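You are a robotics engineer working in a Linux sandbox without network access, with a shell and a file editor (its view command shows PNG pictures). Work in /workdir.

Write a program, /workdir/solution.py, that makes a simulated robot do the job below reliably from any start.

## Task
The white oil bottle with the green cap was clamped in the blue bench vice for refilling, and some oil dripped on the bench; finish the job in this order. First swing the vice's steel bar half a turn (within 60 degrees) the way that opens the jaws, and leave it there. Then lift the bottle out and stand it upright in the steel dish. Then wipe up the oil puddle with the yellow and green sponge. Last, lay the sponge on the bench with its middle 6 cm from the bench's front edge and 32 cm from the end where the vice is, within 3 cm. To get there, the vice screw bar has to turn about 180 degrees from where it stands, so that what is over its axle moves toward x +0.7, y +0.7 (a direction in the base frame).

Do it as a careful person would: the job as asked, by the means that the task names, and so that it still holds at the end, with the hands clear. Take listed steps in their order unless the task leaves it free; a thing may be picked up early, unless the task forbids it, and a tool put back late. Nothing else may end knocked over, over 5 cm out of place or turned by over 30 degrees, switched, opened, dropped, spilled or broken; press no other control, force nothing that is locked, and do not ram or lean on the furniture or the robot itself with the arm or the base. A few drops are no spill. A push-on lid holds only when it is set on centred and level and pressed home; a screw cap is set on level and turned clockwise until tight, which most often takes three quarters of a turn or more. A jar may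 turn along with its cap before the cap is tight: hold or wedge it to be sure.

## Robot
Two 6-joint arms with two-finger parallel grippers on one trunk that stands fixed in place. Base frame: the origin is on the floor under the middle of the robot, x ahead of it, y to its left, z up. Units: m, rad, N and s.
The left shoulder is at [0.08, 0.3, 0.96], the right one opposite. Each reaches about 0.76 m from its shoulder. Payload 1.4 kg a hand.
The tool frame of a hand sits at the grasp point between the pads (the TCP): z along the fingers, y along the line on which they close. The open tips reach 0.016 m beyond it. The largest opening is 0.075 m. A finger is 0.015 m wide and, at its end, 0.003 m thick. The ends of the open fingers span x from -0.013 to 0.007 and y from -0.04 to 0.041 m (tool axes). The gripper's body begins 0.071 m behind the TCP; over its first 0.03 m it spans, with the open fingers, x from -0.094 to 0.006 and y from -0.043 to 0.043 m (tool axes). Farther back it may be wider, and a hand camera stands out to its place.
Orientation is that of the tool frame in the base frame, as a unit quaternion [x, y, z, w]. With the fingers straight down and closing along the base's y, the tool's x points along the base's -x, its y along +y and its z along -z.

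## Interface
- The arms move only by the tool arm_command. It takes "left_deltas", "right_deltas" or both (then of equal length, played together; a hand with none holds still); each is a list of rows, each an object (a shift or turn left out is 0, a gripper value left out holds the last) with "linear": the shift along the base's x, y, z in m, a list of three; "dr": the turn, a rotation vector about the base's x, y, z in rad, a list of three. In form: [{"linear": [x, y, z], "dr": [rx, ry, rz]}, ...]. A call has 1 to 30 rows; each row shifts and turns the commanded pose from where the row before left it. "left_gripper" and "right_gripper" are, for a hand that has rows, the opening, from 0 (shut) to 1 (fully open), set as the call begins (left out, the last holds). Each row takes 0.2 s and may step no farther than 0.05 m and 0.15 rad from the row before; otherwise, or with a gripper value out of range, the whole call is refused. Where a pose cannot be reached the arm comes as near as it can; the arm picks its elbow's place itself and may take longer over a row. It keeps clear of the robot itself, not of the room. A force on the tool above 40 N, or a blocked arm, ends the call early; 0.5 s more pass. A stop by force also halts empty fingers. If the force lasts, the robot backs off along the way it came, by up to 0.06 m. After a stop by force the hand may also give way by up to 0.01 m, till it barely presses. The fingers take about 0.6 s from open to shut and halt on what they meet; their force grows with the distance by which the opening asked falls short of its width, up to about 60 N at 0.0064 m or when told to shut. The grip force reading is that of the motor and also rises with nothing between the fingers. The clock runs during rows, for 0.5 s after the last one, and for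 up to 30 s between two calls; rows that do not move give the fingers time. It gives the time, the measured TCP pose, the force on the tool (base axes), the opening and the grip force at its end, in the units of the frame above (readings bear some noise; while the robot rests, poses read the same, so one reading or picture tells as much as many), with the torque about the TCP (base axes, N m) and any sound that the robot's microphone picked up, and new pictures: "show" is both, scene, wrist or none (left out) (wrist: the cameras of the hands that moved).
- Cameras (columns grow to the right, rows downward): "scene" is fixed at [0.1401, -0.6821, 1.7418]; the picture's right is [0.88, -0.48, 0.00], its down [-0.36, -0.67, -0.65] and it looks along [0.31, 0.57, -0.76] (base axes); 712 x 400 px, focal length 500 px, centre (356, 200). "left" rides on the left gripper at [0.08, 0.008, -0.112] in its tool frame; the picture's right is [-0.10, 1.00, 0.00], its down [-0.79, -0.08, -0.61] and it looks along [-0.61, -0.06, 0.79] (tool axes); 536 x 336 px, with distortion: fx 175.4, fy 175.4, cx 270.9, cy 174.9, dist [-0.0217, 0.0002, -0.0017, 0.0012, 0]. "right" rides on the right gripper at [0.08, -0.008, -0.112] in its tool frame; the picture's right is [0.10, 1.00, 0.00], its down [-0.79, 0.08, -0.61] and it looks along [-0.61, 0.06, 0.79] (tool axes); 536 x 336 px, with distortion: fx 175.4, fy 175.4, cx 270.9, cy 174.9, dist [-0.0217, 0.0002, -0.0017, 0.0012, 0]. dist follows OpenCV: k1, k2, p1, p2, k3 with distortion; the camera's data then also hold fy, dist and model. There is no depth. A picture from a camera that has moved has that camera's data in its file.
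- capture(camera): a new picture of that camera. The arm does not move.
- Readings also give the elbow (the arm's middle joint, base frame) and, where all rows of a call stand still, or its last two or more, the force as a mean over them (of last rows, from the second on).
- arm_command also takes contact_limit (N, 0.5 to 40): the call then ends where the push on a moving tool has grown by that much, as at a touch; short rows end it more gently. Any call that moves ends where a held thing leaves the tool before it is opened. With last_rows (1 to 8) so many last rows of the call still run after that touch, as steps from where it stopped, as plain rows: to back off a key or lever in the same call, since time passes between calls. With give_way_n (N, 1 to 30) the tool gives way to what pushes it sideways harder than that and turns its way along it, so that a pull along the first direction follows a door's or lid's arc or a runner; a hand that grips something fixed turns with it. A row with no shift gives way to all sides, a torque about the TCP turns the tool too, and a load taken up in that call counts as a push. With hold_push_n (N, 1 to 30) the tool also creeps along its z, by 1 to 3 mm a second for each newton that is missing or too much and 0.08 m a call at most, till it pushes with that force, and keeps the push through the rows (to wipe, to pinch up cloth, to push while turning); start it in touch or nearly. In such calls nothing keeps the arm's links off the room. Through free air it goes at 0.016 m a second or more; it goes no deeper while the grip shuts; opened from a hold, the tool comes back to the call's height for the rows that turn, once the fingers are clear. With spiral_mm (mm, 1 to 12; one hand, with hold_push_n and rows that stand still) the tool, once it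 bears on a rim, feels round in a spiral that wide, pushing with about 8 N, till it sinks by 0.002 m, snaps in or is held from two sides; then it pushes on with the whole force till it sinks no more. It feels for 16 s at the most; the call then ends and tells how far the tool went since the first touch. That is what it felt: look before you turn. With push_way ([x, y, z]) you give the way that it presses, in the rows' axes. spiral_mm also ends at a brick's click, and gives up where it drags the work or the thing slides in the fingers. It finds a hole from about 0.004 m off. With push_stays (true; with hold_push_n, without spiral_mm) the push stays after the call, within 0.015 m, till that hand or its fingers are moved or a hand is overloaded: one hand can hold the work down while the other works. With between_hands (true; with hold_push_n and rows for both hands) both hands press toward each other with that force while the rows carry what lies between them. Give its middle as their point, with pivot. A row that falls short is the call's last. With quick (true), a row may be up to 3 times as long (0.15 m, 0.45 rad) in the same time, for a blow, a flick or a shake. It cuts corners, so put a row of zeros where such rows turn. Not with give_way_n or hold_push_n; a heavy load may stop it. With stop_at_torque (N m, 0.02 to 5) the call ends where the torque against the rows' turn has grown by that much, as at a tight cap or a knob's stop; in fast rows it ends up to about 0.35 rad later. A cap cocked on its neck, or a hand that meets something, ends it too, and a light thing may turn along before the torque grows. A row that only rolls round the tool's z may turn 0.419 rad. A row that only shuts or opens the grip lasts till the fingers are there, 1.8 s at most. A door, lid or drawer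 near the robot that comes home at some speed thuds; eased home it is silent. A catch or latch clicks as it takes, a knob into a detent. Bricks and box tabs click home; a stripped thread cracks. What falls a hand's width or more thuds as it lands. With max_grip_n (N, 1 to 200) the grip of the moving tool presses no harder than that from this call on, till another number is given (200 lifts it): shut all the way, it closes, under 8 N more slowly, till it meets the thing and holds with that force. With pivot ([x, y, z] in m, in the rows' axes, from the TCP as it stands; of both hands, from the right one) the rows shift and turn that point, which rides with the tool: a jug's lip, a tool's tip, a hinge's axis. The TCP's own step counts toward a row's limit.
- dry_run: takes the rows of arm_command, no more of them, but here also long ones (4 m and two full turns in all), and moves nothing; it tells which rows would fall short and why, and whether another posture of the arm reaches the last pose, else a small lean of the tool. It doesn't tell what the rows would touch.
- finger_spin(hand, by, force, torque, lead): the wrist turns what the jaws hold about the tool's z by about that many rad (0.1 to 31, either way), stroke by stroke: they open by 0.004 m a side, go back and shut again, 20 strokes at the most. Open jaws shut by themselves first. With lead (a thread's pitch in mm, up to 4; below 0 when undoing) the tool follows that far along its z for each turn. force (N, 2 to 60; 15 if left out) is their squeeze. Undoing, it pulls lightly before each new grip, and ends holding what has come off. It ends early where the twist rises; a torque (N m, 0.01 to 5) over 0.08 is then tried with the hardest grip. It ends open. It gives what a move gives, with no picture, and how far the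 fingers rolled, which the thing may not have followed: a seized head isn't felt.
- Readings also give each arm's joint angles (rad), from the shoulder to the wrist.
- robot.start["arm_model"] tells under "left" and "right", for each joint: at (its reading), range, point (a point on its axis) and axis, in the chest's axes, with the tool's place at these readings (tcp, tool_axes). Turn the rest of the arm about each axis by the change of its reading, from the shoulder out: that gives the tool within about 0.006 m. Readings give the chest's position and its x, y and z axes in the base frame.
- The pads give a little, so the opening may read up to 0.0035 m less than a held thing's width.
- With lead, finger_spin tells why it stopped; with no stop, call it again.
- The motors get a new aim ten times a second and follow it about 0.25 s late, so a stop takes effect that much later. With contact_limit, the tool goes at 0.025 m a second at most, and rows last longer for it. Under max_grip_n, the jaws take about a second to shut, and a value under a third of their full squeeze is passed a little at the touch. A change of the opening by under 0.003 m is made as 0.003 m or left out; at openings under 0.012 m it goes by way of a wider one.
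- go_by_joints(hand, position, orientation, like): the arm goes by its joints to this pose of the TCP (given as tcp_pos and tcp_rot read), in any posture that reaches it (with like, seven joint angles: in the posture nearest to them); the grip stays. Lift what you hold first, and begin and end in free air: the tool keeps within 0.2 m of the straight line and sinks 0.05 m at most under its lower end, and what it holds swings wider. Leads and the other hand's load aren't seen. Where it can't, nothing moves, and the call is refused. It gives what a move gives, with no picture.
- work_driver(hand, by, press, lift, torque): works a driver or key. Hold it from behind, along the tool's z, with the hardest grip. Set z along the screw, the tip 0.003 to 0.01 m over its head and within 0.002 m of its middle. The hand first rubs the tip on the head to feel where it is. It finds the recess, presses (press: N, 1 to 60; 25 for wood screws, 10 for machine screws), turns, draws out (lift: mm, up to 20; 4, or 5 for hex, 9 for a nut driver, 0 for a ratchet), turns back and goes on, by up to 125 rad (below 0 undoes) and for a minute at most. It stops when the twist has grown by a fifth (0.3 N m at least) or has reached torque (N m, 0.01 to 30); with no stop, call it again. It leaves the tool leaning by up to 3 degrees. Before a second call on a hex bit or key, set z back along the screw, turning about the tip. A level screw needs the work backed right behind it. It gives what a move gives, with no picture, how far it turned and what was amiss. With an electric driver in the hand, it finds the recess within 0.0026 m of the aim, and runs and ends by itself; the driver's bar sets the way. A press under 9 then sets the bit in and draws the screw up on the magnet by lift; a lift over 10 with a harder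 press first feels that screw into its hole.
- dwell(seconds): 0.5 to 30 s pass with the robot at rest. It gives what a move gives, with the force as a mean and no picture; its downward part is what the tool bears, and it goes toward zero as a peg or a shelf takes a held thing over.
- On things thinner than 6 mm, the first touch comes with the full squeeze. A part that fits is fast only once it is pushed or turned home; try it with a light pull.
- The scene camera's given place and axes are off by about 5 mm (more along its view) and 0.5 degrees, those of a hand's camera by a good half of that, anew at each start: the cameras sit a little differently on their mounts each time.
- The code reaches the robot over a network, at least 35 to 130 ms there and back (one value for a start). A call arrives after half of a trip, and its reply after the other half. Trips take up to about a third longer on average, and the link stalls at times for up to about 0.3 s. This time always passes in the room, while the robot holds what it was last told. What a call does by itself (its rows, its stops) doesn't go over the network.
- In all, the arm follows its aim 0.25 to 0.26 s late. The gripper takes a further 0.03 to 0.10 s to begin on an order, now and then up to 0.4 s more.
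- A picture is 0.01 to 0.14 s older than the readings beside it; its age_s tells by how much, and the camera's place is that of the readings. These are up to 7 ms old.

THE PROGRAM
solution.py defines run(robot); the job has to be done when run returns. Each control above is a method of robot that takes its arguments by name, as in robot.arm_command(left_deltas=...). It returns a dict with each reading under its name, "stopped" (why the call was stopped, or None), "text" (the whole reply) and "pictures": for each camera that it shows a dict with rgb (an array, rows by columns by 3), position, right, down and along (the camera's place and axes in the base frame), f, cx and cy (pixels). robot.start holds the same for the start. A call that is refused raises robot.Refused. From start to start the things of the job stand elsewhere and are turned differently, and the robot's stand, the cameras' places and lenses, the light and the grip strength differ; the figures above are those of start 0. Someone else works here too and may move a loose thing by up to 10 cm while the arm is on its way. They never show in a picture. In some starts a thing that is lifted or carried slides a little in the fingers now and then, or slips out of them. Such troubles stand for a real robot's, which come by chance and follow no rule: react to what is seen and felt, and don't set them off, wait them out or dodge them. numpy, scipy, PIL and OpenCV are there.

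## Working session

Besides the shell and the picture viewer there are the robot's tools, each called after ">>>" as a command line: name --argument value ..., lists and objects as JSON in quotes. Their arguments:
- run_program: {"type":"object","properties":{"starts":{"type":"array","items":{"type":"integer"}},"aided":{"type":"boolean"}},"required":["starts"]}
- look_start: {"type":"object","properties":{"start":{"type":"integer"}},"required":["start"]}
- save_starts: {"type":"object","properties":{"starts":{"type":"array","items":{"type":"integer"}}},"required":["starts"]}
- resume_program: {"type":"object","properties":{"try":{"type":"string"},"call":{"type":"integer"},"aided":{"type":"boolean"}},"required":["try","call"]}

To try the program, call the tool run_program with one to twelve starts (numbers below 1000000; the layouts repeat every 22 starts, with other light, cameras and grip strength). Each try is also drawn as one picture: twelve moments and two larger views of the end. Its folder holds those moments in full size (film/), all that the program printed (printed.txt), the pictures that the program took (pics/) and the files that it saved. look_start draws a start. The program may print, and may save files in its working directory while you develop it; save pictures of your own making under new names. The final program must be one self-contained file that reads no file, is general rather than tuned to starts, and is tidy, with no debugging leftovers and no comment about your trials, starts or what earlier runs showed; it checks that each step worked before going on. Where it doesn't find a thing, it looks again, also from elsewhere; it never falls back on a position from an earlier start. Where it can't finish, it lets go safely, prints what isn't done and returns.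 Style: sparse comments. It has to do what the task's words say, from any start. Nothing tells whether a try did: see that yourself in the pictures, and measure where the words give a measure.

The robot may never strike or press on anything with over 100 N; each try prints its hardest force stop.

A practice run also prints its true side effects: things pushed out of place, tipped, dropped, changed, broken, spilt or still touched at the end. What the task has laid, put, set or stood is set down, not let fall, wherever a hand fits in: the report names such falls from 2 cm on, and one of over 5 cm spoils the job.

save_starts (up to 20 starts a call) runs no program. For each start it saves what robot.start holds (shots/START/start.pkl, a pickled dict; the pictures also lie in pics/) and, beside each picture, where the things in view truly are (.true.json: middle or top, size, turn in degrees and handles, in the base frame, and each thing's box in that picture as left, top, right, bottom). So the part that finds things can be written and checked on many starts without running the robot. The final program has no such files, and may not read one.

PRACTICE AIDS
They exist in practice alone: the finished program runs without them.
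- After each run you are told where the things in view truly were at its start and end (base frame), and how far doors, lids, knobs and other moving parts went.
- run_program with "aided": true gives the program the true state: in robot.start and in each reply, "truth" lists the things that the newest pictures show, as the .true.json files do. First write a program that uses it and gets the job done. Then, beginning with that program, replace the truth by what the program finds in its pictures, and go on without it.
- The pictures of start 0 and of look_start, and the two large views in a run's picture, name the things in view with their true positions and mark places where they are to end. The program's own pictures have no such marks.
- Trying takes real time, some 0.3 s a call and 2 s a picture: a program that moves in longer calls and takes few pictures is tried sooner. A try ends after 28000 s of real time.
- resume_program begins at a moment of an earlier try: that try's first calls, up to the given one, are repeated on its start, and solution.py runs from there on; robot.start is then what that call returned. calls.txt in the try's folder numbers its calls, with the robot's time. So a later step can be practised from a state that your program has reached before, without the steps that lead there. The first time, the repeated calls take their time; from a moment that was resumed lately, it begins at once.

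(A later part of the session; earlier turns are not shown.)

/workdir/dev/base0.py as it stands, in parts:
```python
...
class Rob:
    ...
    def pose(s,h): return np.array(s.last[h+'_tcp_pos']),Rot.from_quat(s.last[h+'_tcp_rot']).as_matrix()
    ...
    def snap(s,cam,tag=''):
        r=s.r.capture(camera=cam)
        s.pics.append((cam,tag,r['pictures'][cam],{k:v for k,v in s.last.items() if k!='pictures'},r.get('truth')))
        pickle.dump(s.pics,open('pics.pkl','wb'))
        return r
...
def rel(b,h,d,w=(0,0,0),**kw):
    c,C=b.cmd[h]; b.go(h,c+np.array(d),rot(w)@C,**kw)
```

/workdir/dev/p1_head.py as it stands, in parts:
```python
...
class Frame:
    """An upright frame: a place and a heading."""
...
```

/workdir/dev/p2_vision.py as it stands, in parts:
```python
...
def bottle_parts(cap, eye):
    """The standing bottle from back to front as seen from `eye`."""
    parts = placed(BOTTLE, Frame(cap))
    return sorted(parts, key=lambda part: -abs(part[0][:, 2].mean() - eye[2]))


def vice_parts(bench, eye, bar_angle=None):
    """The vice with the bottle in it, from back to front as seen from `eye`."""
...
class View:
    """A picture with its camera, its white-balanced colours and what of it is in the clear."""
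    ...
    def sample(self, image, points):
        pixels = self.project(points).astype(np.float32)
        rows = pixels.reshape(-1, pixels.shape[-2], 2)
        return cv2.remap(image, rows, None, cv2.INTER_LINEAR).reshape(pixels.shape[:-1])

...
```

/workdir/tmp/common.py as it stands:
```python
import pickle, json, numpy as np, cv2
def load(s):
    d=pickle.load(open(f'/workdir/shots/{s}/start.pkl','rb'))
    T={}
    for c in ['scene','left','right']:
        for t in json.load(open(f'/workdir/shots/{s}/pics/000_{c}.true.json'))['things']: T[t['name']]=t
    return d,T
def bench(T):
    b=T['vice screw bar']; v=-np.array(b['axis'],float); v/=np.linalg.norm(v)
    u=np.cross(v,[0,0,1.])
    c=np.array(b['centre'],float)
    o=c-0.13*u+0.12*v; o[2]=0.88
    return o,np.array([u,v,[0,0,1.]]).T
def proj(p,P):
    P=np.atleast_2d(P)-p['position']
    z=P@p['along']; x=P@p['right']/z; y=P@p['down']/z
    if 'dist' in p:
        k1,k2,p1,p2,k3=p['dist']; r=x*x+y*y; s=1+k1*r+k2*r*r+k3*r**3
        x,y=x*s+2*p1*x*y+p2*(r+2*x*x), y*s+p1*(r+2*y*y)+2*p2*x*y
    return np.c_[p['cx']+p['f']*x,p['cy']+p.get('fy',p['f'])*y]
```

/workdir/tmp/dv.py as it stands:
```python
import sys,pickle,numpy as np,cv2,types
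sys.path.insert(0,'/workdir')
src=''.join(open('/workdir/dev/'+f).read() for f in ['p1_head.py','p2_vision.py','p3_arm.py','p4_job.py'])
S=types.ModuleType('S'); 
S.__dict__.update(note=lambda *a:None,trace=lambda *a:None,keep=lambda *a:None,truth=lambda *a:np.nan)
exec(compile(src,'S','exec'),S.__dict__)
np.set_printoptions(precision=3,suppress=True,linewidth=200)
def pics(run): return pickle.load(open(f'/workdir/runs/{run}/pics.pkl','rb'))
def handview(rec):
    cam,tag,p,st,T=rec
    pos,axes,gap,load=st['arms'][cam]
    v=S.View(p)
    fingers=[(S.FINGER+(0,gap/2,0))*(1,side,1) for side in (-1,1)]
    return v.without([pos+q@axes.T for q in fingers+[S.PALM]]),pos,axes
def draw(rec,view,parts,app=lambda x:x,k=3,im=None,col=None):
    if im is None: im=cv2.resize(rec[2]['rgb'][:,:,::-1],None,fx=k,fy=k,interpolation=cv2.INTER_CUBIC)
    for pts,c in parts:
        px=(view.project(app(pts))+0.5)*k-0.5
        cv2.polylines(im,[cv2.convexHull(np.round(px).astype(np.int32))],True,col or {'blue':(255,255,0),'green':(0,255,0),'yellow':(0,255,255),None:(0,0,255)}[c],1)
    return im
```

View /workdir/runs/008_start19/film.png

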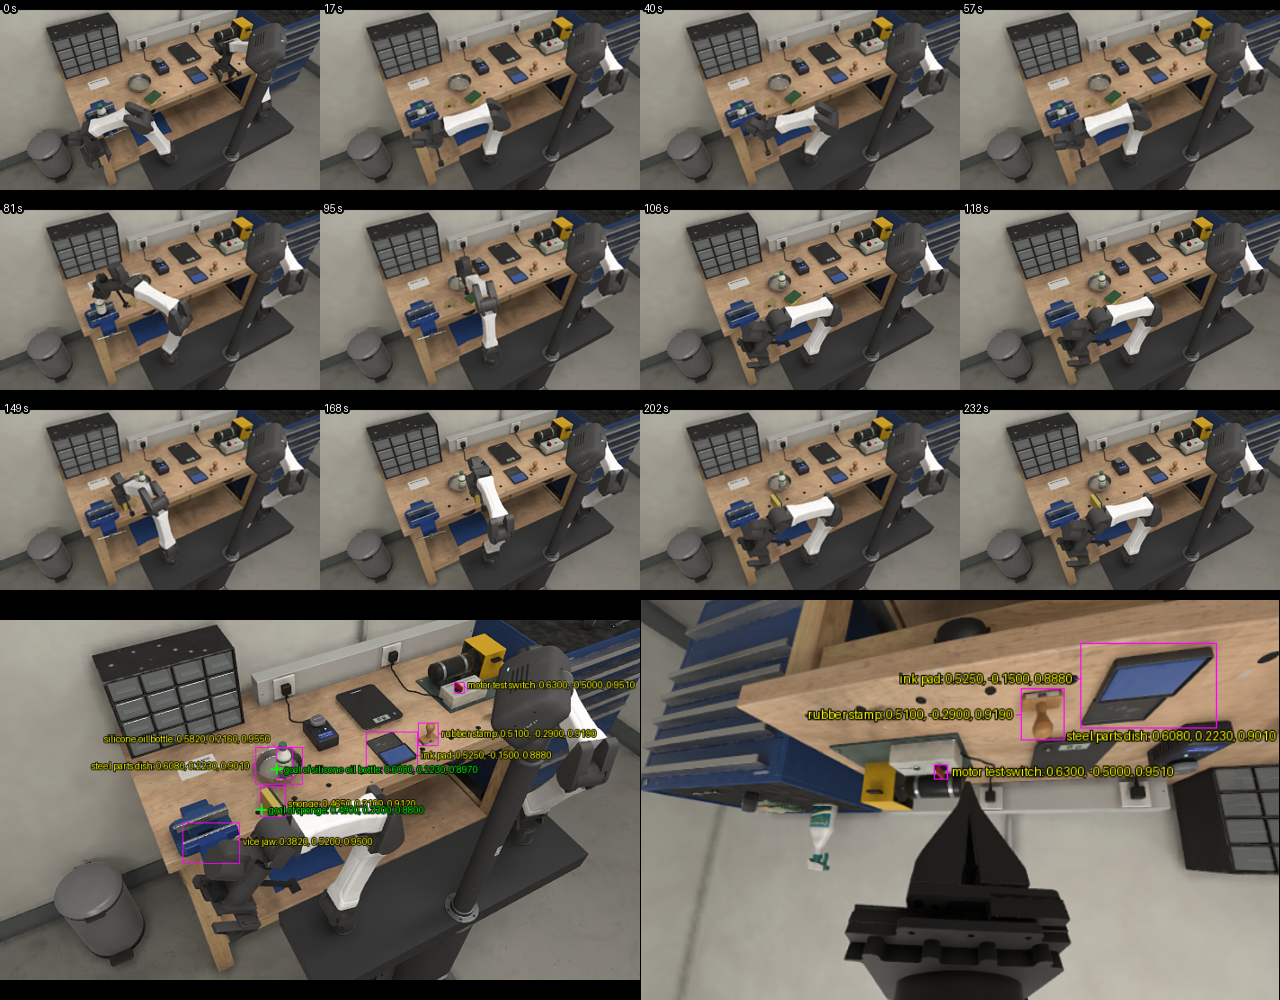

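```bash
cd /workdir && cat > tmp/t6.py <<'EOF'
from dv import *
ims=[]
P=pics('008_start11')
for i in (5,8):
    rec=P[i]; v,pos,axes=handview(rec)
    cap=np.array(rec[4]['silicone oil bottle']['centre'])+0.057*S.UP
    im=draw(rec,v,S.bottle_parts(cap,v.position),k=3)[::-1,::-1]
    ims.append(im[500:1000,450:1150])
P=pics('008_start19'); rec=P[0]; j=rec[3]['job']; v=S.View(rec[2])
b=S.Frame((0.434,0.518,0.88),np.radians(-93.9))
im=draw(rec,v,S.vice_parts(b,v.position),k=2)
cv2.imwrite('/workdir/tmp/v.png',np.vstack([np.hstack(ims),im[100:700,:1400]]))
EOF
cd tmp; python3 t6.py; grep -n -E "max_grip" ../runs/008_start19/calls.txt | cut -c1-200
```

```text
(no output)
```

View /workdir/tmp/v.png

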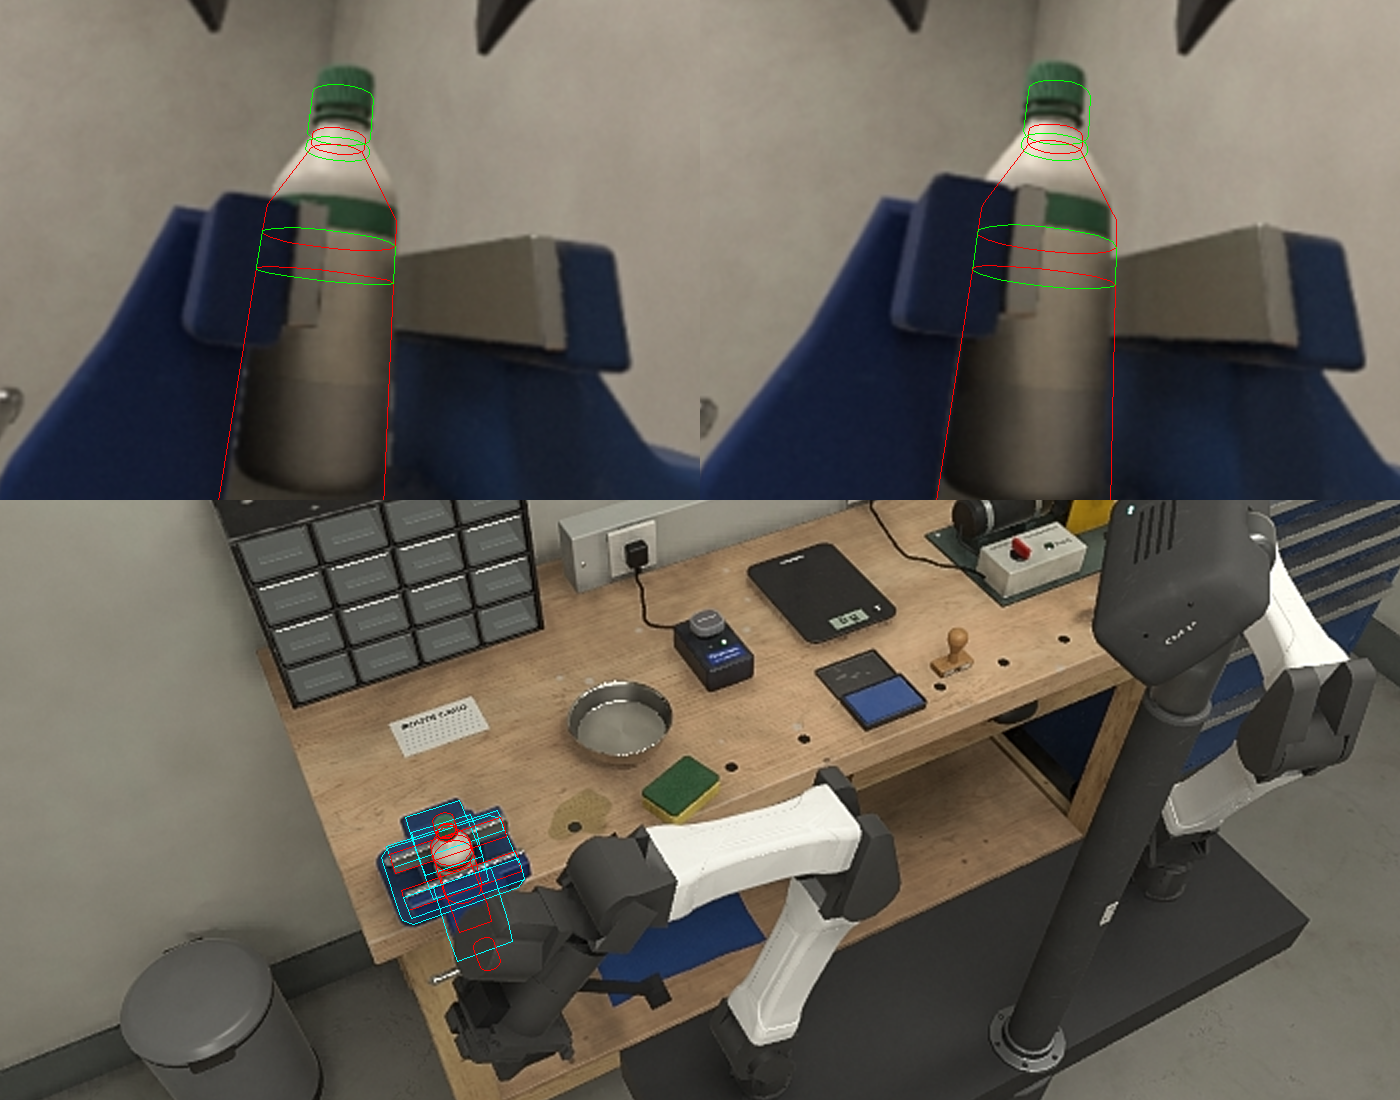

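```bash
cd /workdir && sed -n '1,3p;100,118p' runs/008_start19/calls.txt | cut -c1-220; cat dev/base0.py
```

```text
1 2.6 s arm_command
2 4.2 s arm_command
3 8.4 s arm_command
100 160.7 s arm_command
101 162.7 s arm_command
102 167.7 s arm_command
103 168.0 s capture
104 172.3 s arm_command
105 173.4 s arm_command
106 174.4 s arm_command
107 175.3 s arm_command
108 176.3 s arm_command
109 177.3 s arm_command
110 178.2 s arm_command
111 179.2 s arm_command
112 179.9 s arm_command
113 181.5 s arm_command
114 183.5 s arm_command
115 185.9 s arm_command
116 185.9 s capture
117 191.0 s arm_command
118 191.0 s capture
import numpy as np, cv2, pickle
from scipy.spatial.transform import Rotation as Rot
UP=np.array([0,0,1.])
def rot(v): return Rot.from_rotvec(v).as_matrix()
def rotvec(R): return Rot.from_matrix(R).as_rotvec()
def tool(heading,pitch,roll=0.):
    h,p=np.radians([heading,pitch])
    z=np.array([np.cos(h)*np.cos(p),np.sin(h)*np.cos(p),-np.sin(p)])
    y=np.array([-np.sin(h),np.cos(h),0])
    return np.array([np.cross(y,z),y,z]).T@rot([0,0,np.radians(roll)])
class Rob:
    def __init__(s,robot):
        s.r=robot; s.last=robot.start; s.log=[]; s.pics=[]
        s.cmd={h:s.pose(h) for h in ('left','right')}
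    def pose(s,h): return np.array(s.last[h+'_tcp_pos']),Rot.from_quat(s.last[h+'_tcp_rot']).as_matrix()
    def show(s,h,tag=''):
        p,R=s.pose(h); c,C=s.cmd[h]; L=s.last
        print(f"{tag} t={L['time']:.1f} {h} p={p.round(4)} err={(1000*(p-c)).round(1)} rerr={np.degrees(rotvec(R@C.T)).round(1)} F={L[h+'_wrist_force']} T={L[h+'_ft_torque']} gap={L[h+'_finger_gap']} gf={L[h+'_grip_force']} q={L[h+'_joint angles']} {L['stopped'] or ''}")
    def go(s,h,p,R=None,step=0.03,turn=0.1,grip=None,tag='',**kw):
        c,C=s.cmd[h]; R=C if R is None else R; p=np.array(p,float)
        d=p-c; w=rotvec(R@C.T)
        n=max(1,int(np.ceil(max(np.linalg.norm(d)/step,np.linalg.norm(w)/turn))))
        rows=[{'linear':(d/n).tolist(),'dr':(w/n).tolist()}]*n
        if grip is not None: kw[h+'_gripper']=grip
        for i in range(0,n,30):
            s.last=s.r.arm_command(**{h+'_deltas':rows[i:i+30]},**kw)
            if s.last['stopped']: break
        s.cmd[h]=(p,R); s.show(h,tag)
        if s.last['stopped']: print(s.last['text']); s.cmd[h]=s.pose(h)
    def snap(s,cam,tag=''):
        r=s.r.capture(camera=cam)
        s.pics.append((cam,tag,r['pictures'][cam],{k:v for k,v in s.last.items() if k!='pictures'},r.get('truth')))
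        pickle.dump(s.pics,open('pics.pkl','wb'))
        return r
def truth_frame(truth):
    T={t['name']:t for t in truth}
    b=T['vice screw bar']; v=-np.array(b['axis'],float); v/=np.linalg.norm(v)
    u=np.cross(v,UP); o=np.array(b['centre'])-0.13*u+0.12*v; o[2]=0.88
    return T,o,np.array([u,v,UP]).T,np.degrees(np.arctan2(v[1],v[0]))
def servo(b,h,p,R,tol=0.0015,n=4,tag='',**kw):
    p=np.array(p,float)
    b.go(h,p,R,tag=tag,**kw)
    for i in range(n):
        m,M=b.pose(h)
        if np.linalg.norm(m-p)<tol: break
        c,C=b.cmd[h]
        b.go(h,c+p-m,R@M.T@C,tag=f'  fix {(1000*(m-p)).round(1)}')
    print('  final',(1000*(b.pose(h)[0]-p)).round(1))
def rel(b,h,d,w=(0,0,0),**kw):
    c,C=b.cmd[h]; b.go(h,c+np.array(d),rot(w)@C,**kw)
```

```bash
cd /workdir && cat dev/base0.py > solution.py && cat >> solution.py <<'EOF'
def run(robot):
    b=Rob(robot); h='left'
    b.show=lambda *a:None
    def look(tag):
        r=b.snap(h,tag); L=b.last
        t=[t for t in r['truth'] if t['name']=='sponge']
        print(tag,'tcp',b.pose(h)[0].round(4),'gap',L[h+'_finger_gap'],'gf',L[h+'_grip_force'],'F',L[h+'_wrist_force'],t and (t[0]['centre'],t[0]['top_z']),L['time'],L['stopped'])
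    y=b.pose(h)[1][:,1].copy(); y[2]=0
    for f in (4,6,8,10,12):
        rel(b,h,[0,0,0],grip=0,max_grip_n=f); rel(b,h,[0,0,0]); look(f'grip {f}')
        rel(b,h,[0,0,0.04],step=0.015); look('  lift')
        rel(b,h,[0,0,-0.068],step=0.01); look('  press')
        rel(b,h,-0.06*y,step=0.008); look('  side')
        rel(b,h,0.085*y,step=0.008); look('  back')
        rel(b,h,-0.025*y+[0,0,0.028],step=0.008); look('  eased')
        rel(b,h,[0,0,0],grip=1); rel(b,h,[0,0,0]); look('  open')
EOF
```

```text
(no output)
```

>>> resume_program --try "008_start19" --call 88 --aided true

```text
start 19: the program ran to its end; ended at 221 s after 80 calls; force stops 0; side effects: none; picture: runs/009_start19/film.png
truly, at the start (base frame, m): vice screw bar middle [0.31, 0.52, 0.926], turned to 2880.0 degrees (shut 0.0, open 200.0); silicone oil bottle middle [0.405, 0.525, 1.004], turned -90.0 degrees; steel parts dish middle [0.608, 0.223, 0.901], turned 83.0 degrees; sponge middle [0.462, 0.2, 0.896]; side bench top top [0.738, -0.22, 0.88], turned -90.0 degrees; rubber stamp middle [0.51, -0.29, 0.919], turned -90.0 degrees; ink pad middle [0.525, -0.15, 0.888], turned -90.0 degrees; vice jaw middle [0.385, 0.52, 0.95], slid to 0.048 (shut 0.0, open 0.08); lid middle [0.405, 0.525, 1.061], turned -90.0 degrees; motor test switch middle [0.63, -0.5, 0.951], turned to 0.0 degrees (shut 0.0, open 60.0); right side bench drawer middle [0.658, -0.422, 0.741], slid to 0.0 (shut 0.0, open 0.385); parts scale middle [0.75, -0.2, 0.889], turned -90.0 degrees; motor test stand cord middle [0.789, -0.414, 0.889]; battery charger middle [0.69, 0.03, 0.904], turned -90.0 degrees
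truly, at the end (base frame, m): vice screw bar middle [0.307, 0.52, 0.926], turned to 3049.3 degrees (shut 0.0, open 200.0); silicone oil bottle middle [0.582, 0.216, 0.955], turned -151.0 degrees; steel parts dish middle [0.608, 0.223, 0.901], turned 83.0 degrees; sponge middle [0.462, 0.199, 0.913]; side bench top top [0.738, -0.22, 0.88], turned -90.0 degrees; lid middle [0.582, 0.216, 1.012], turned -151.0 degrees; left side bench drawer middle [0.658, 0.223, 0.741], slid to 0.0 (shut 0.0, open 0.385); rubber stamp middle [0.51, -0.29, 0.919], turned -90.0 degrees; battery charger middle [0.69, 0.03, 0.904], turned -90.0 degrees; spare battery pack middle [0.71, 0.03, 0.927], turned -90.0 degrees; vice jaw middle [0.382, 0.52, 0.95], slid to 0.0508 (shut 0.0, open 0.08); ink pad middle [0.525, -0.15, 0.888], turned -90.0 degrees; motor test switch middle [0.63, -0.5, 0.951], turned to 0.0 degrees (shut 0.0, open 60.0); route card middle [0.75, 0.45, 0.881], turned -90.0 degrees; battery charger cord middle [0.839, 0.055, 0.886]
truly, parts that move: vice screw bar turns from 0 (shut) to 200 (open) degrees: 2880 at the start, 2880 to 3049.3 on the way, 3049.3 at the end; vice jaw slides from 0 (shut) to 80 (open) mm: 48 at the start, 48 to 50.8 on the way, 50.8 at the end; motor test switch turns from 0 (shut) to 60 (open) degrees: 0 at the start, 0 to 0 on the way, 0 at the end; right side bench drawer slides from 0 (shut) to 385 (open) mm: 0 at the start, 0 to 0 on the way, 0 at the end; top right small parts cabinet drawer slides from 0 (shut) to 125 (open) mm: 0 at the start, 0 to 0 on the way, 0 at the end; second right small parts cabinet drawer slides from 0 (shut) to 125 (open) mm: 0 at the start, 0 to 0 on the way, 0 at the end; left side bench drawer slides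 from 0 (shut) to 385 (open) mm: 0 at the start, 0 to 0 on the way, 0 at the end; third right small parts cabinet drawer slides from 0 (shut) to 125 (open) mm: 0 at the start, 0 to 0 on the way, 0 at the end
4], 0.948) 167.3 None
  open tcp [0.4678 0.1991 0.9088] gap 0.075 gf 0.1 F [1.8, 0.5, 0.5] ([0.464, 0.198, 0.913], 0.945) 169.3 None
grip 8 tcp [0.4679 0.1997 0.9093] gap 0.0259 gf 8.1 F [4.1, 0.2, 0.6] ([0.467, 0.199, 0.913], 0.946) 174.6 None
  lift tcp [0.4675 0.2004 0.9448] gap 0.0259 gf 8.2 F [-2.3, 0.7, -3.9] ([0.466, 0.199, 0.948], 0.981) 175.8 None
  press tcp [0.4732 0.1982 0.9031] gap 0.0259 gf 7.9 F [-1.3, 0.2, 8.4] ([0.471, 0.198, 0.91], 0.942) 177.8 None
  side tcp [0.4468 0.1807 0.905 ] gap 0.0259 gf 7.8 F [6.7, 1.4, 3.8] ([0.448, 0.183, 0.911], 0.945) 180.1 None
  back tcp [0.4731 0.1928 0.9011] gap 0.0259 gf 8.4 F [-9.3, -1.3, 5.5] ([0.469, 0.189, 0.909], 0.942) 182.9 None
  eased tcp [0.4663 0.1969 0.9091] gap 0.0259 gf 8.4 F [6.4, 0.4, 1.1] ([0.465, 0.197, 0.913], 0.946) 184.6 None
  open tcp [0.4668 0.1982 0.9089] gap 0.075 gf 0.1 F [1.9, 0.2, -1.4] ([0.464, 0.197, 0.913], 0.945) 186.6 None
grip 10 tcp [0.4672 0.1989 0.9088] gap 0.0268 gf 7.2 F [2.1, 1.0, -0.2] ([0.466, 0.198, 0.913], 0.946) 191.1 None
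  lift tcp [0.4667 0.1996 0.9445] gap 0.0268 gf 6.8 F [-3.8, 0.1, -3.4] ([0.466, 0.198, 0.948], 0.981) 192.4 None
  press tcp [0.4725 0.1974 0.9026] gap 0.0268 gf 6.8 F [1.8, 1.0, 7.5] ([0.47, 0.197, 0.91], 0.942) 194.4 None
  side tcp [0.4461 0.1799 0.905 ] gap 0.0267 gf 6.9 F [6.3, 1.4, 4.8] ([0.447, 0.182, 0.911], 0.945) 196.6 None
  back tcp [0.4724 0.1925 0.9005] gap 0.0268 gf 7.5 F [-8.9, -1.9, 5.8] ([0.468, 0.188, 0.909], 0.943) 199.5 None
  eased tcp [0.4658 0.1992 0.9089] gap 0.0268 gf 7.0 F [4.1, 0.8, 0.1] ([0.465, 0.199, 0.913], 0.946) 201.1 None
  open tcp [0.4664 0.2003 0.9094] gap 0.075 gf 0.1 F [2.2, -0.8, 0.4] ([0.464, 0.2, 0.913], 0.945) 203.6 None
grip 12 tcp [0.4666 0.2003 0.9096] gap 0.0255 gf 9.3 F [1.9, -1.1, -0.1] ([0.465, 0.201, 0.913], 0.946) 208.9 None
  lift tcp [0.4674 0.2001 0.9449] gap 0.0255 gf 8.3 F [-0.7, 0.5, -2.9] ([0.466, 0.201, 0.948], 0.981) 210.1 None
  press tcp [0.4723 0.1987 0.9038] gap 0.0255 gf 9.0 F [0.2, 1.5, 9.2] ([0.47, 0.199, 0.91], 0.942) 212.1 None
  side tcp [0.4489 0.1815 0.9056] gap 0.0254 gf 8.5 F [6.8, 1.4, 5.2] ([0.45, 0.185, 0.91], 0.944) 214.4 None
  back tcp [0.4744 0.1944 0.9016] gap 0.0255 gf 9.2 F [-7.7, -1.1, 7.0] ([0.47, 0.191, 0.909], 0.942) 217.2 None
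  eased tcp [0.4659 0.1984 0.9098] gap 0.0255 gf 8.4 F [4.5, 0.0, -0.3] ([0.464, 0.199, 0.913], 0.946) 218.8 None
  open tcp [0.4663 0.1999 0.9092] gap 0.075 gf 0.0 F [2.3, 0.4, -0.1] ([0.462, 0.199, 0.913], 0.945) 220.6 None
```

```bash
cd /workdir && head -14 runs/009_start19/printed.txt; python3 - <<'EOF'
import pickle,cv2,numpy as np
P=pickle.load(open('runs/009_start19/pics.pkl','rb'))
Q=pickle.load(open('runs/008_start19/pics.pkl','rb'))
ims=[Q[14][2]['rgb']]+[P[i][2]['rgb'] for i in (0,1,3,6,7)]
ims=[cv2.resize(im[::-1,::-1,::-1][60:336,130:400],None,fx=1.7,fy=1.7) for im in ims]
cv2.imwrite('tmp/v.png',np.vstack([np.hstack(ims[:3]),np.hstack(ims[3:])]))
EOF
```

```text
grip 4 tcp [0.4677 0.1988 0.9072] gap 0.0285 gf 4.6 F [3.0, 0.4, 0.1] ([0.467, 0.196, 0.913], 0.945) 140.9 None
  lift tcp [0.467  0.1986 0.9434] gap 0.0285 gf 4.1 F [-0.2, -0.7, -1.7] ([0.466, 0.196, 0.949], 0.982) 142.1 None
  press tcp [0.4727 0.1966 0.9009] gap 0.0285 gf 4.1 F [2.6, 0.7, 8.4] ([0.471, 0.195, 0.91], 0.943) 144.2 None
  side tcp [0.4434 0.1771 0.903 ] gap 0.0285 gf 4.4 F [5.6, 0.4, 2.8] ([0.444, 0.178, 0.911], 0.945) 146.4 None
  back tcp [0.4771 0.1925 0.8992] gap 0.0285 gf 4.2 F [-8.5, -2.0, 5.5] ([0.474, 0.188, 0.91], 0.943) 149.2 None
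  eased tcp [0.4692 0.1986 0.9084] gap 0.0285 gf 4.4 F [7.1, -0.6, 0.6] ([0.468, 0.198, 0.915], 0.948) 150.8 None
  open tcp [0.4692 0.1988 0.9083] gap 0.075 gf 0.0 F [4.0, -0.8, -0.1] ([0.467, 0.198, 0.913], 0.945) 152.8 None
grip 6 tcp [0.4691 0.1988 0.9085] gap 0.0287 gf 4.5 F [3.2, 1.1, 0.1] ([0.468, 0.198, 0.913], 0.945) 157.4 None
  lift tcp [0.4675 0.1993 0.9447] gap 0.0287 gf 4.1 F [0.2, 0.2, -4.0] ([0.467, 0.199, 0.949], 0.981) 158.6 None
  press tcp [0.4723 0.1973 0.9023] gap 0.0287 gf 4.4 F [1.0, 0.9, 7.7] ([0.47, 0.197, 0.91], 0.943) 160.6 None
  side tcp [0.4458 0.1782 0.9041] gap 0.0287 gf 4.2 F [6.9, 2.7, 4.3] ([0.446, 0.181, 0.911], 0.944) 162.9 None
  back tcp [0.4742 0.1924 0.8996] gap 0.0287 gf 4.4 F [-11.9, -0.8, 5.3] ([0.47, 0.188, 0.909], 0.943) 165.7 None
  eased tcp [0.4666 0.1983 0.9087] gap 0.0287 gf 4.1 F [5.1, -0.1, -0.2] ([0.465, 0.198, 0.914], 0.948) 167.3 None
  open tcp [0.4678 0.1991 0.9088] gap 0.075 gf 0.1 F [1.8, 0.5, 0.5] ([0.464, 0.198, 0.913], 0.945) 169.3 None
```

View /workdir/tmp/v.png

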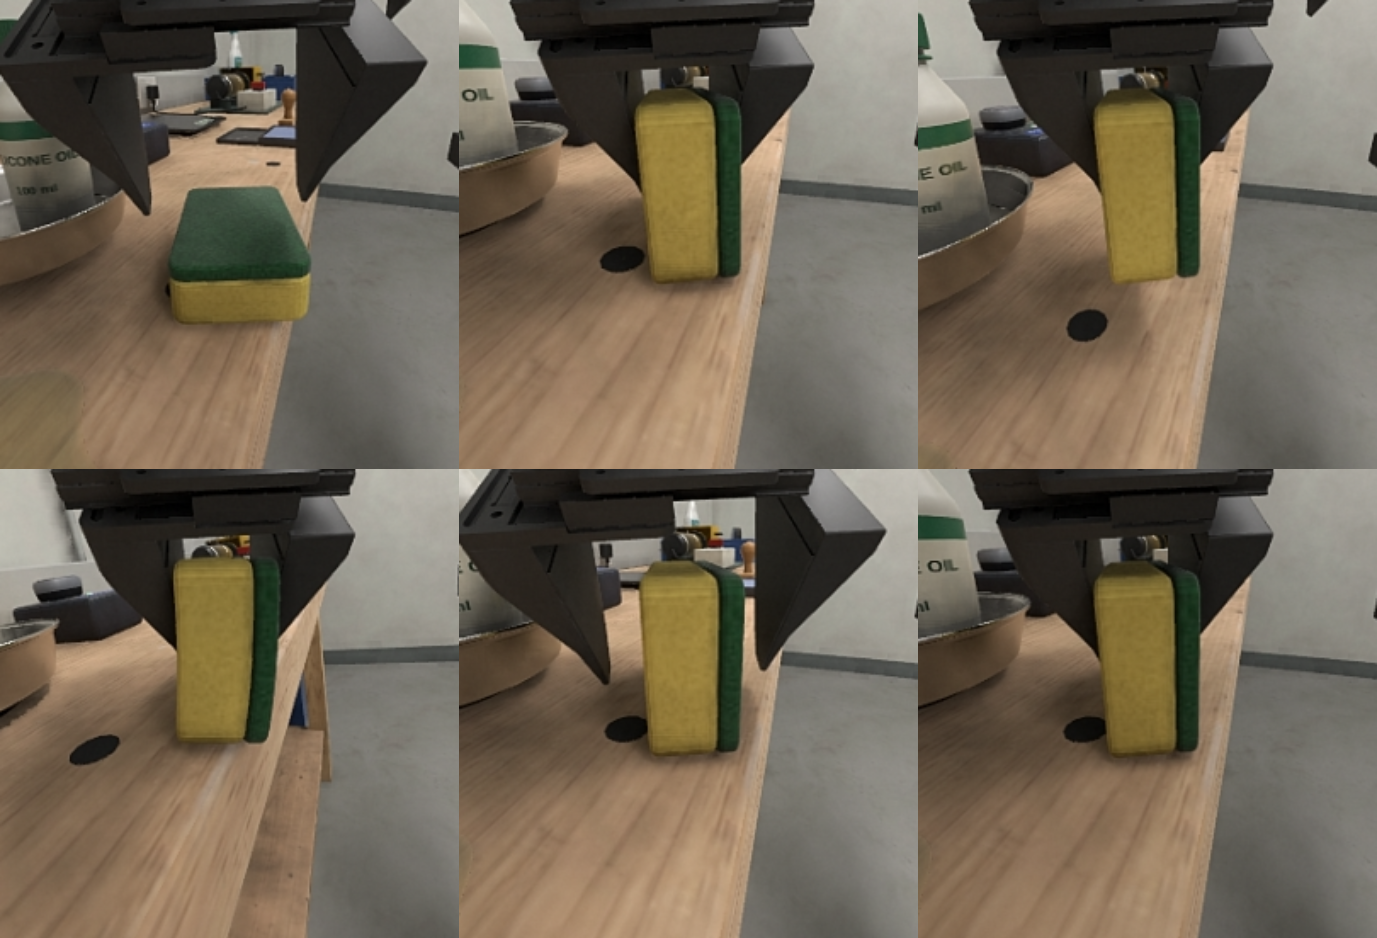

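```bash
cd /workdir && cat dev/base0.py > solution.py && cat >> solution.py <<'EOF'
def run(robot):
    b=Rob(robot); h='left'
    b.show=lambda *a:None
    def look(tag):
        r=b.snap(h,tag); L=b.last
        t=[t for t in r['truth'] if t['name']=='sponge']
        print(tag,'tcp',b.pose(h)[0].round(4),'gap',L[h+'_finger_gap'],'gf',L[h+'_grip_force'],'F',L[h+'_wrist_force'],t and (t[0]['centre'],t[0]['top_z']),L['time'],L['stopped'])
    look('start')
    for g in (0.062,0.056,0.05,0.044,0.038,0.032,0.026,0.02):
        rel(b,h,[0,0,0],grip=g/0.075,max_grip_n=200); rel(b,h,[0,0,0]); look(f'grip {g}')
EOF
```

```text
(no output)
```

>>> resume_program --try "008_start19" --call 88 --aided true

```text
start 19: the program ran to its end; ended at 151 s after 25 calls; force stops 0; side effects: sponge is still touched; sponge was laid on the spill, not wiped over it; picture: runs/010_start19/film.png
truly, at the start (base frame, m): vice screw bar middle [0.31, 0.52, 0.926], turned to 2880.0 degrees (shut 0.0, open 200.0); silicone oil bottle middle [0.405, 0.525, 1.004], turned -90.0 degrees; steel parts dish middle [0.608, 0.223, 0.901], turned 83.0 degrees; sponge middle [0.462, 0.2, 0.896]; side bench top top [0.738, -0.22, 0.88], turned -90.0 degrees; rubber stamp middle [0.51, -0.29, 0.919], turned -90.0 degrees; ink pad middle [0.525, -0.15, 0.888], turned -90.0 degrees; vice jaw middle [0.385, 0.52, 0.95], slid to 0.048 (shut 0.0, open 0.08); lid middle [0.405, 0.525, 1.061], turned -90.0 degrees; motor test switch middle [0.63, -0.5, 0.951], turned to 0.0 degrees (shut 0.0, open 60.0); right side bench drawer middle [0.658, -0.422, 0.741], slid to 0.0 (shut 0.0, open 0.385); parts scale middle [0.75, -0.2, 0.889], turned -90.0 degrees; motor test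 stand cord middle [0.789, -0.414, 0.889]; battery charger middle [0.69, 0.03, 0.904], turned -90.0 degrees
truly, at the end (base frame, m): vice screw bar middle [0.307, 0.52, 0.926], turned to 3049.3 degrees (shut 0.0, open 200.0); silicone oil bottle middle [0.582, 0.216, 0.955], turned -151.0 degrees; steel parts dish middle [0.608, 0.223, 0.901], turned 83.0 degrees; sponge middle [0.467, 0.197, 0.913]; side bench top top [0.738, -0.22, 0.88], turned -90.0 degrees; lid middle [0.582, 0.216, 1.012], turned -151.0 degrees; left side bench drawer middle [0.658, 0.223, 0.741], slid to 0.0 (shut 0.0, open 0.385); battery charger middle [0.69, 0.03, 0.904], turned -90.0 degrees; rubber stamp middle [0.51, -0.29, 0.919], turned -90.0 degrees; spare battery pack middle [0.71, 0.03, 0.927], turned -90.0 degrees; vice jaw middle [0.382, 0.52, 0.95], slid to 0.0508 (shut 0.0, open 0.08); ink pad middle [0.525, -0.15, 0.888], turned -90.0 degrees; motor test switch middle [0.63, -0.5, 0.951], turned to 0.0 degrees (shut 0.0, open 60.0); route card middle [0.75, 0.45, 0.881], turned -90.0 degrees; battery charger cord middle [0.839, 0.055, 0.886]
truly, parts that move: vice screw bar turns from 0 (shut) to 200 (open) degrees: 2880 at the start, 2880 to 3049.3 on the way, 3049.3 at the end; vice jaw slides from 0 (shut) to 80 (open) mm: 48 at the start, 48 to 50.8 on the way, 50.8 at the end; motor test switch turns from 0 (shut) to 60 (open) degrees: 0 at the start, 0 to 0 on the way, 0 at the end; right side bench drawer slides from 0 (shut) to 385 (open) mm: 0 at the start, 0 to 0 on the way, 0 at the end; left side bench drawer slides from 0 (shut) to 385 (open) mm: 0 at the start, 0 to 0 on the way, 0 at the end
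start tcp [0.4672 0.1993 0.9055] gap 0.075 gf 0.1 F [5.2, -0.4, 0.4] ([0.449, 0.189, 0.913], 0.945) 136.4 None
grip 0.062 tcp [0.4672 0.1994 0.9055] gap 0.062 gf 0.2 F [0.7, -1.0, -1.3] ([0.453, 0.191, 0.913], 0.945) 138.2 None
grip 0.056 tcp [0.4673 0.1995 0.9056] gap 0.056 gf 0.1 F [0.4, -1.2, -1.9] ([0.456, 0.192, 0.913], 0.945) 139.9 None
grip 0.05 tcp [0.4673 0.1993 0.9057] gap 0.05 gf 0.0 F [0.5, -0.7, -0.9] ([0.458, 0.193, 0.913], 0.945) 141.7 None
grip 0.044 tcp [0.4674 0.1995 0.9058] gap 0.044 gf 0.0 F [0.8, -0.5, -0.8] ([0.461, 0.194, 0.913], 0.945) 143.7 None
grip 0.038 tcp [0.4674 0.1993 0.9059] gap 0.038 gf 0.2 F [2.6, -0.3, -0.8] ([0.464, 0.195, 0.913], 0.945) 145.5 None
grip 0.032 tcp [0.4675 0.1996 0.906 ] gap 0.0321 gf 0.3 F [1.0, -0.5, -0.6] ([0.467, 0.196, 0.913], 0.945) 147.3 None
grip 0.026 tcp [0.4678 0.1995 0.9062] gap 0.0259 gf 8.4 F [1.5, -0.1, -2.0] ([0.467, 0.197, 0.913], 0.946) 149.6 None
time: 150.4
left_tcp_pos: [0.4679, 0.1993, 0.9067]
left_tcp_rot: [0.531, 0.796, -0.162, 0.243]
left_wrist_force: [1.6, -0.6, -1.1]
left_mean force: [2.45, -0.5, -0.31]
left_ft_torque: [0.07, 0.04, 0.03]
left_finger_gap: 0.0192
left_grip_force: 17.2
left_joint angles: [0.126, 0.394, 0.0, 1.674, 0.75, 1.065, -0.967]
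left_elbow: [0.1811, 0.285, 1.2039]
right_tcp_pos: [0.3231, -0.3709, 1.0992]
right_tcp_rot: [0.122, 0.932, -0.046, 0.339]
right_wrist_force: [0.8, 0.4, 0.1]
right_mean force: [0.4, 0.1, 0.44]
right_ft_torque: [-0.01, 0.03, -0.02]
right_finger_gap: 0.0
right_grip_force: 40.5
right_joint angles: [-0.262, -0.375, 0.0, 1.752, 1.068, 1.573, -0.002]
right_elbow: [-0.0142, -0.2797, 1.2059]
left joints allow a turn about the tool's z of: [1.047, -3.142]
chest position: [-0.0, 0.0001, 0.96]
chest axes: [[1.0, 0.0, 0.0], [0.0, 1.0, 0.0], [0.0, 0.0, 1.0]]
stopped in row 1 (left hand): the held thing left the tool; the commanded pose is now the measured one
grip 0.02 tcp [0.4677 0.1991 0.9064] gap 0.0192 gf 17.2 F [0.0, -0.2, -0.1] ([0.467, 0.197, 0.913], 0.947) 151.2 None
```

```bash
cd /workdir && python3 - <<'EOF'
import pickle,cv2,numpy as np
P=pickle.load(open('runs/010_start19/pics.pkl','rb'))
ims=[P[i][2]['rgb'] for i in (0,1,2,3,4,5)]
ims=[cv2.resize(im[::-1,::-1,::-1][60:336,130:400],None,fx=1.7,fy=1.7) for im in ims]
cv2.imwrite('tmp/v.png',np.vstack([np.hstack(ims[:3]),np.hstack(ims[3:])]))
EOF
```

```text
(no output)
```

View /workdir/tmp/v.png

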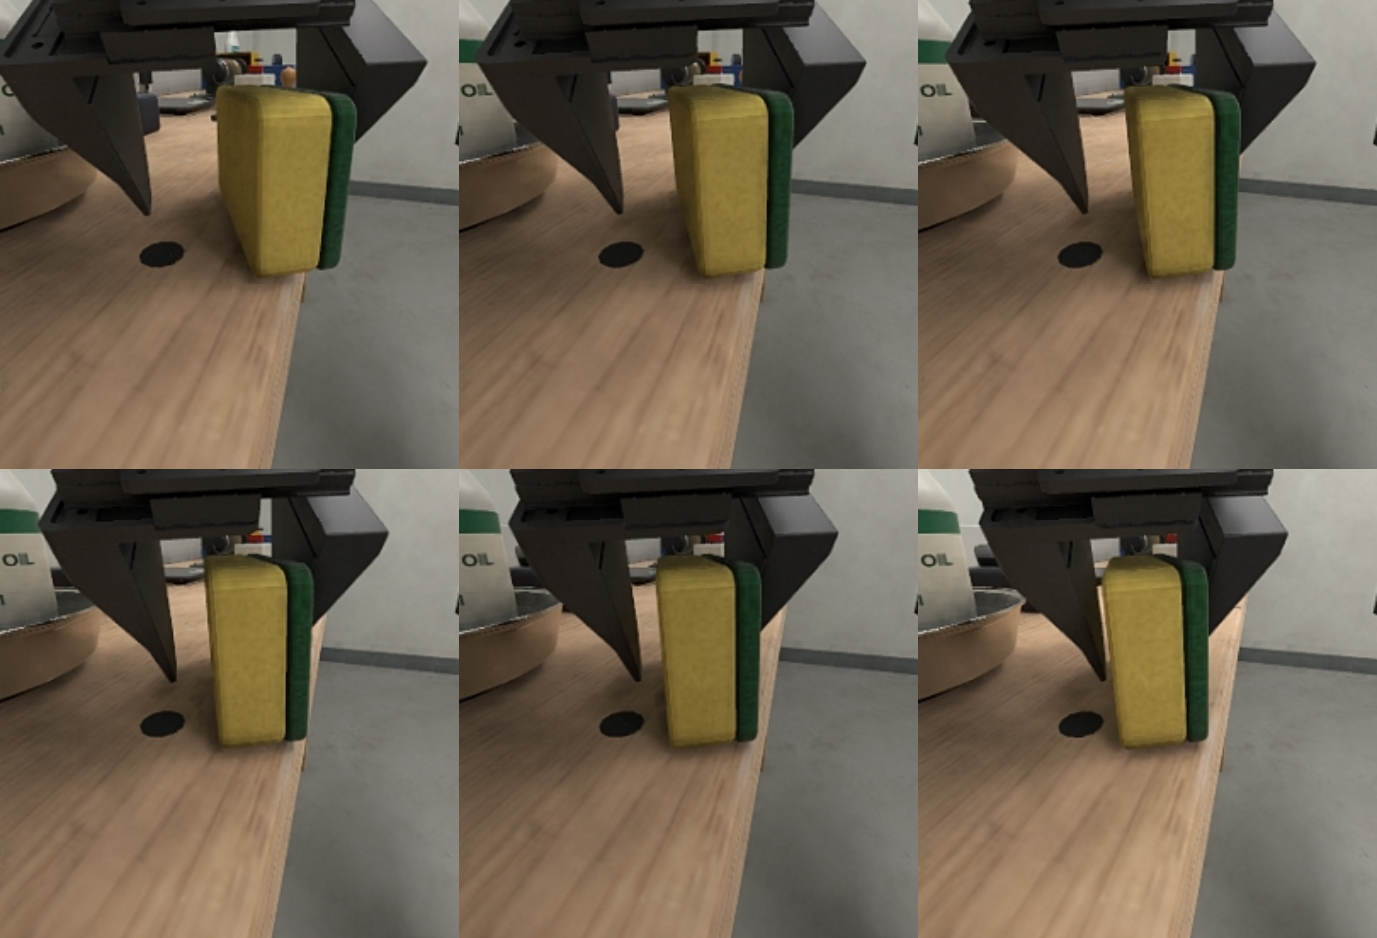

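```bash
cd /workdir/tmp && cat > t7.py <<'EOF'
from dv import *
from common import load
from scipy.spatial.transform import Rotation
def rect(p,pos,axes):
    v=S.View(p)
    ys,zs=np.meshgrid(np.arange(-0.07,0.0701,0.0005),np.arange(-0.03,0.03,0.0005))
    g=pos+np.dstack([0*ys,ys,zs])@axes.T
    im=v.sample(v.light,g)
    im=np.clip((im-2.8)*100,0,255).astype(np.uint8); im=cv2.cvtColor(im,cv2.COLOR_GRAY2BGR)
    for y in (-0.0375,0.0375): im[::3,int(round((y+0.07)/0.0005))]=(0,0,255)
    im[int(0.046/0.0005),::3]=(0,0,255)
    return im
ims=[]
for s in range(0,10):
    d,T=load(s)
    for h in ('left','right'):
        ims.append(rect(d['pictures'][h],np.array(d[h+'_tcp_pos']),Rotation.from_quat(d[h+'_tcp_rot']).as_matrix()))
for r,idx in (('008_start19',(5,6,13,14)),):
    P=pics(r)
    for i in idx:
        pos,axes,gap,_=P[i][3]['arms'][P[i][0]]; ims.append(rect(P[i][2],pos,axes))
im=np.vstack([np.hstack(ims[i:i+4]) for i in range(0,24,4)])
cv2.imwrite('v.png',cv2.resize(im,None,fx=1.3,fy=1.3))
EOF
python3 t7.py
```

```text
(no output)
```

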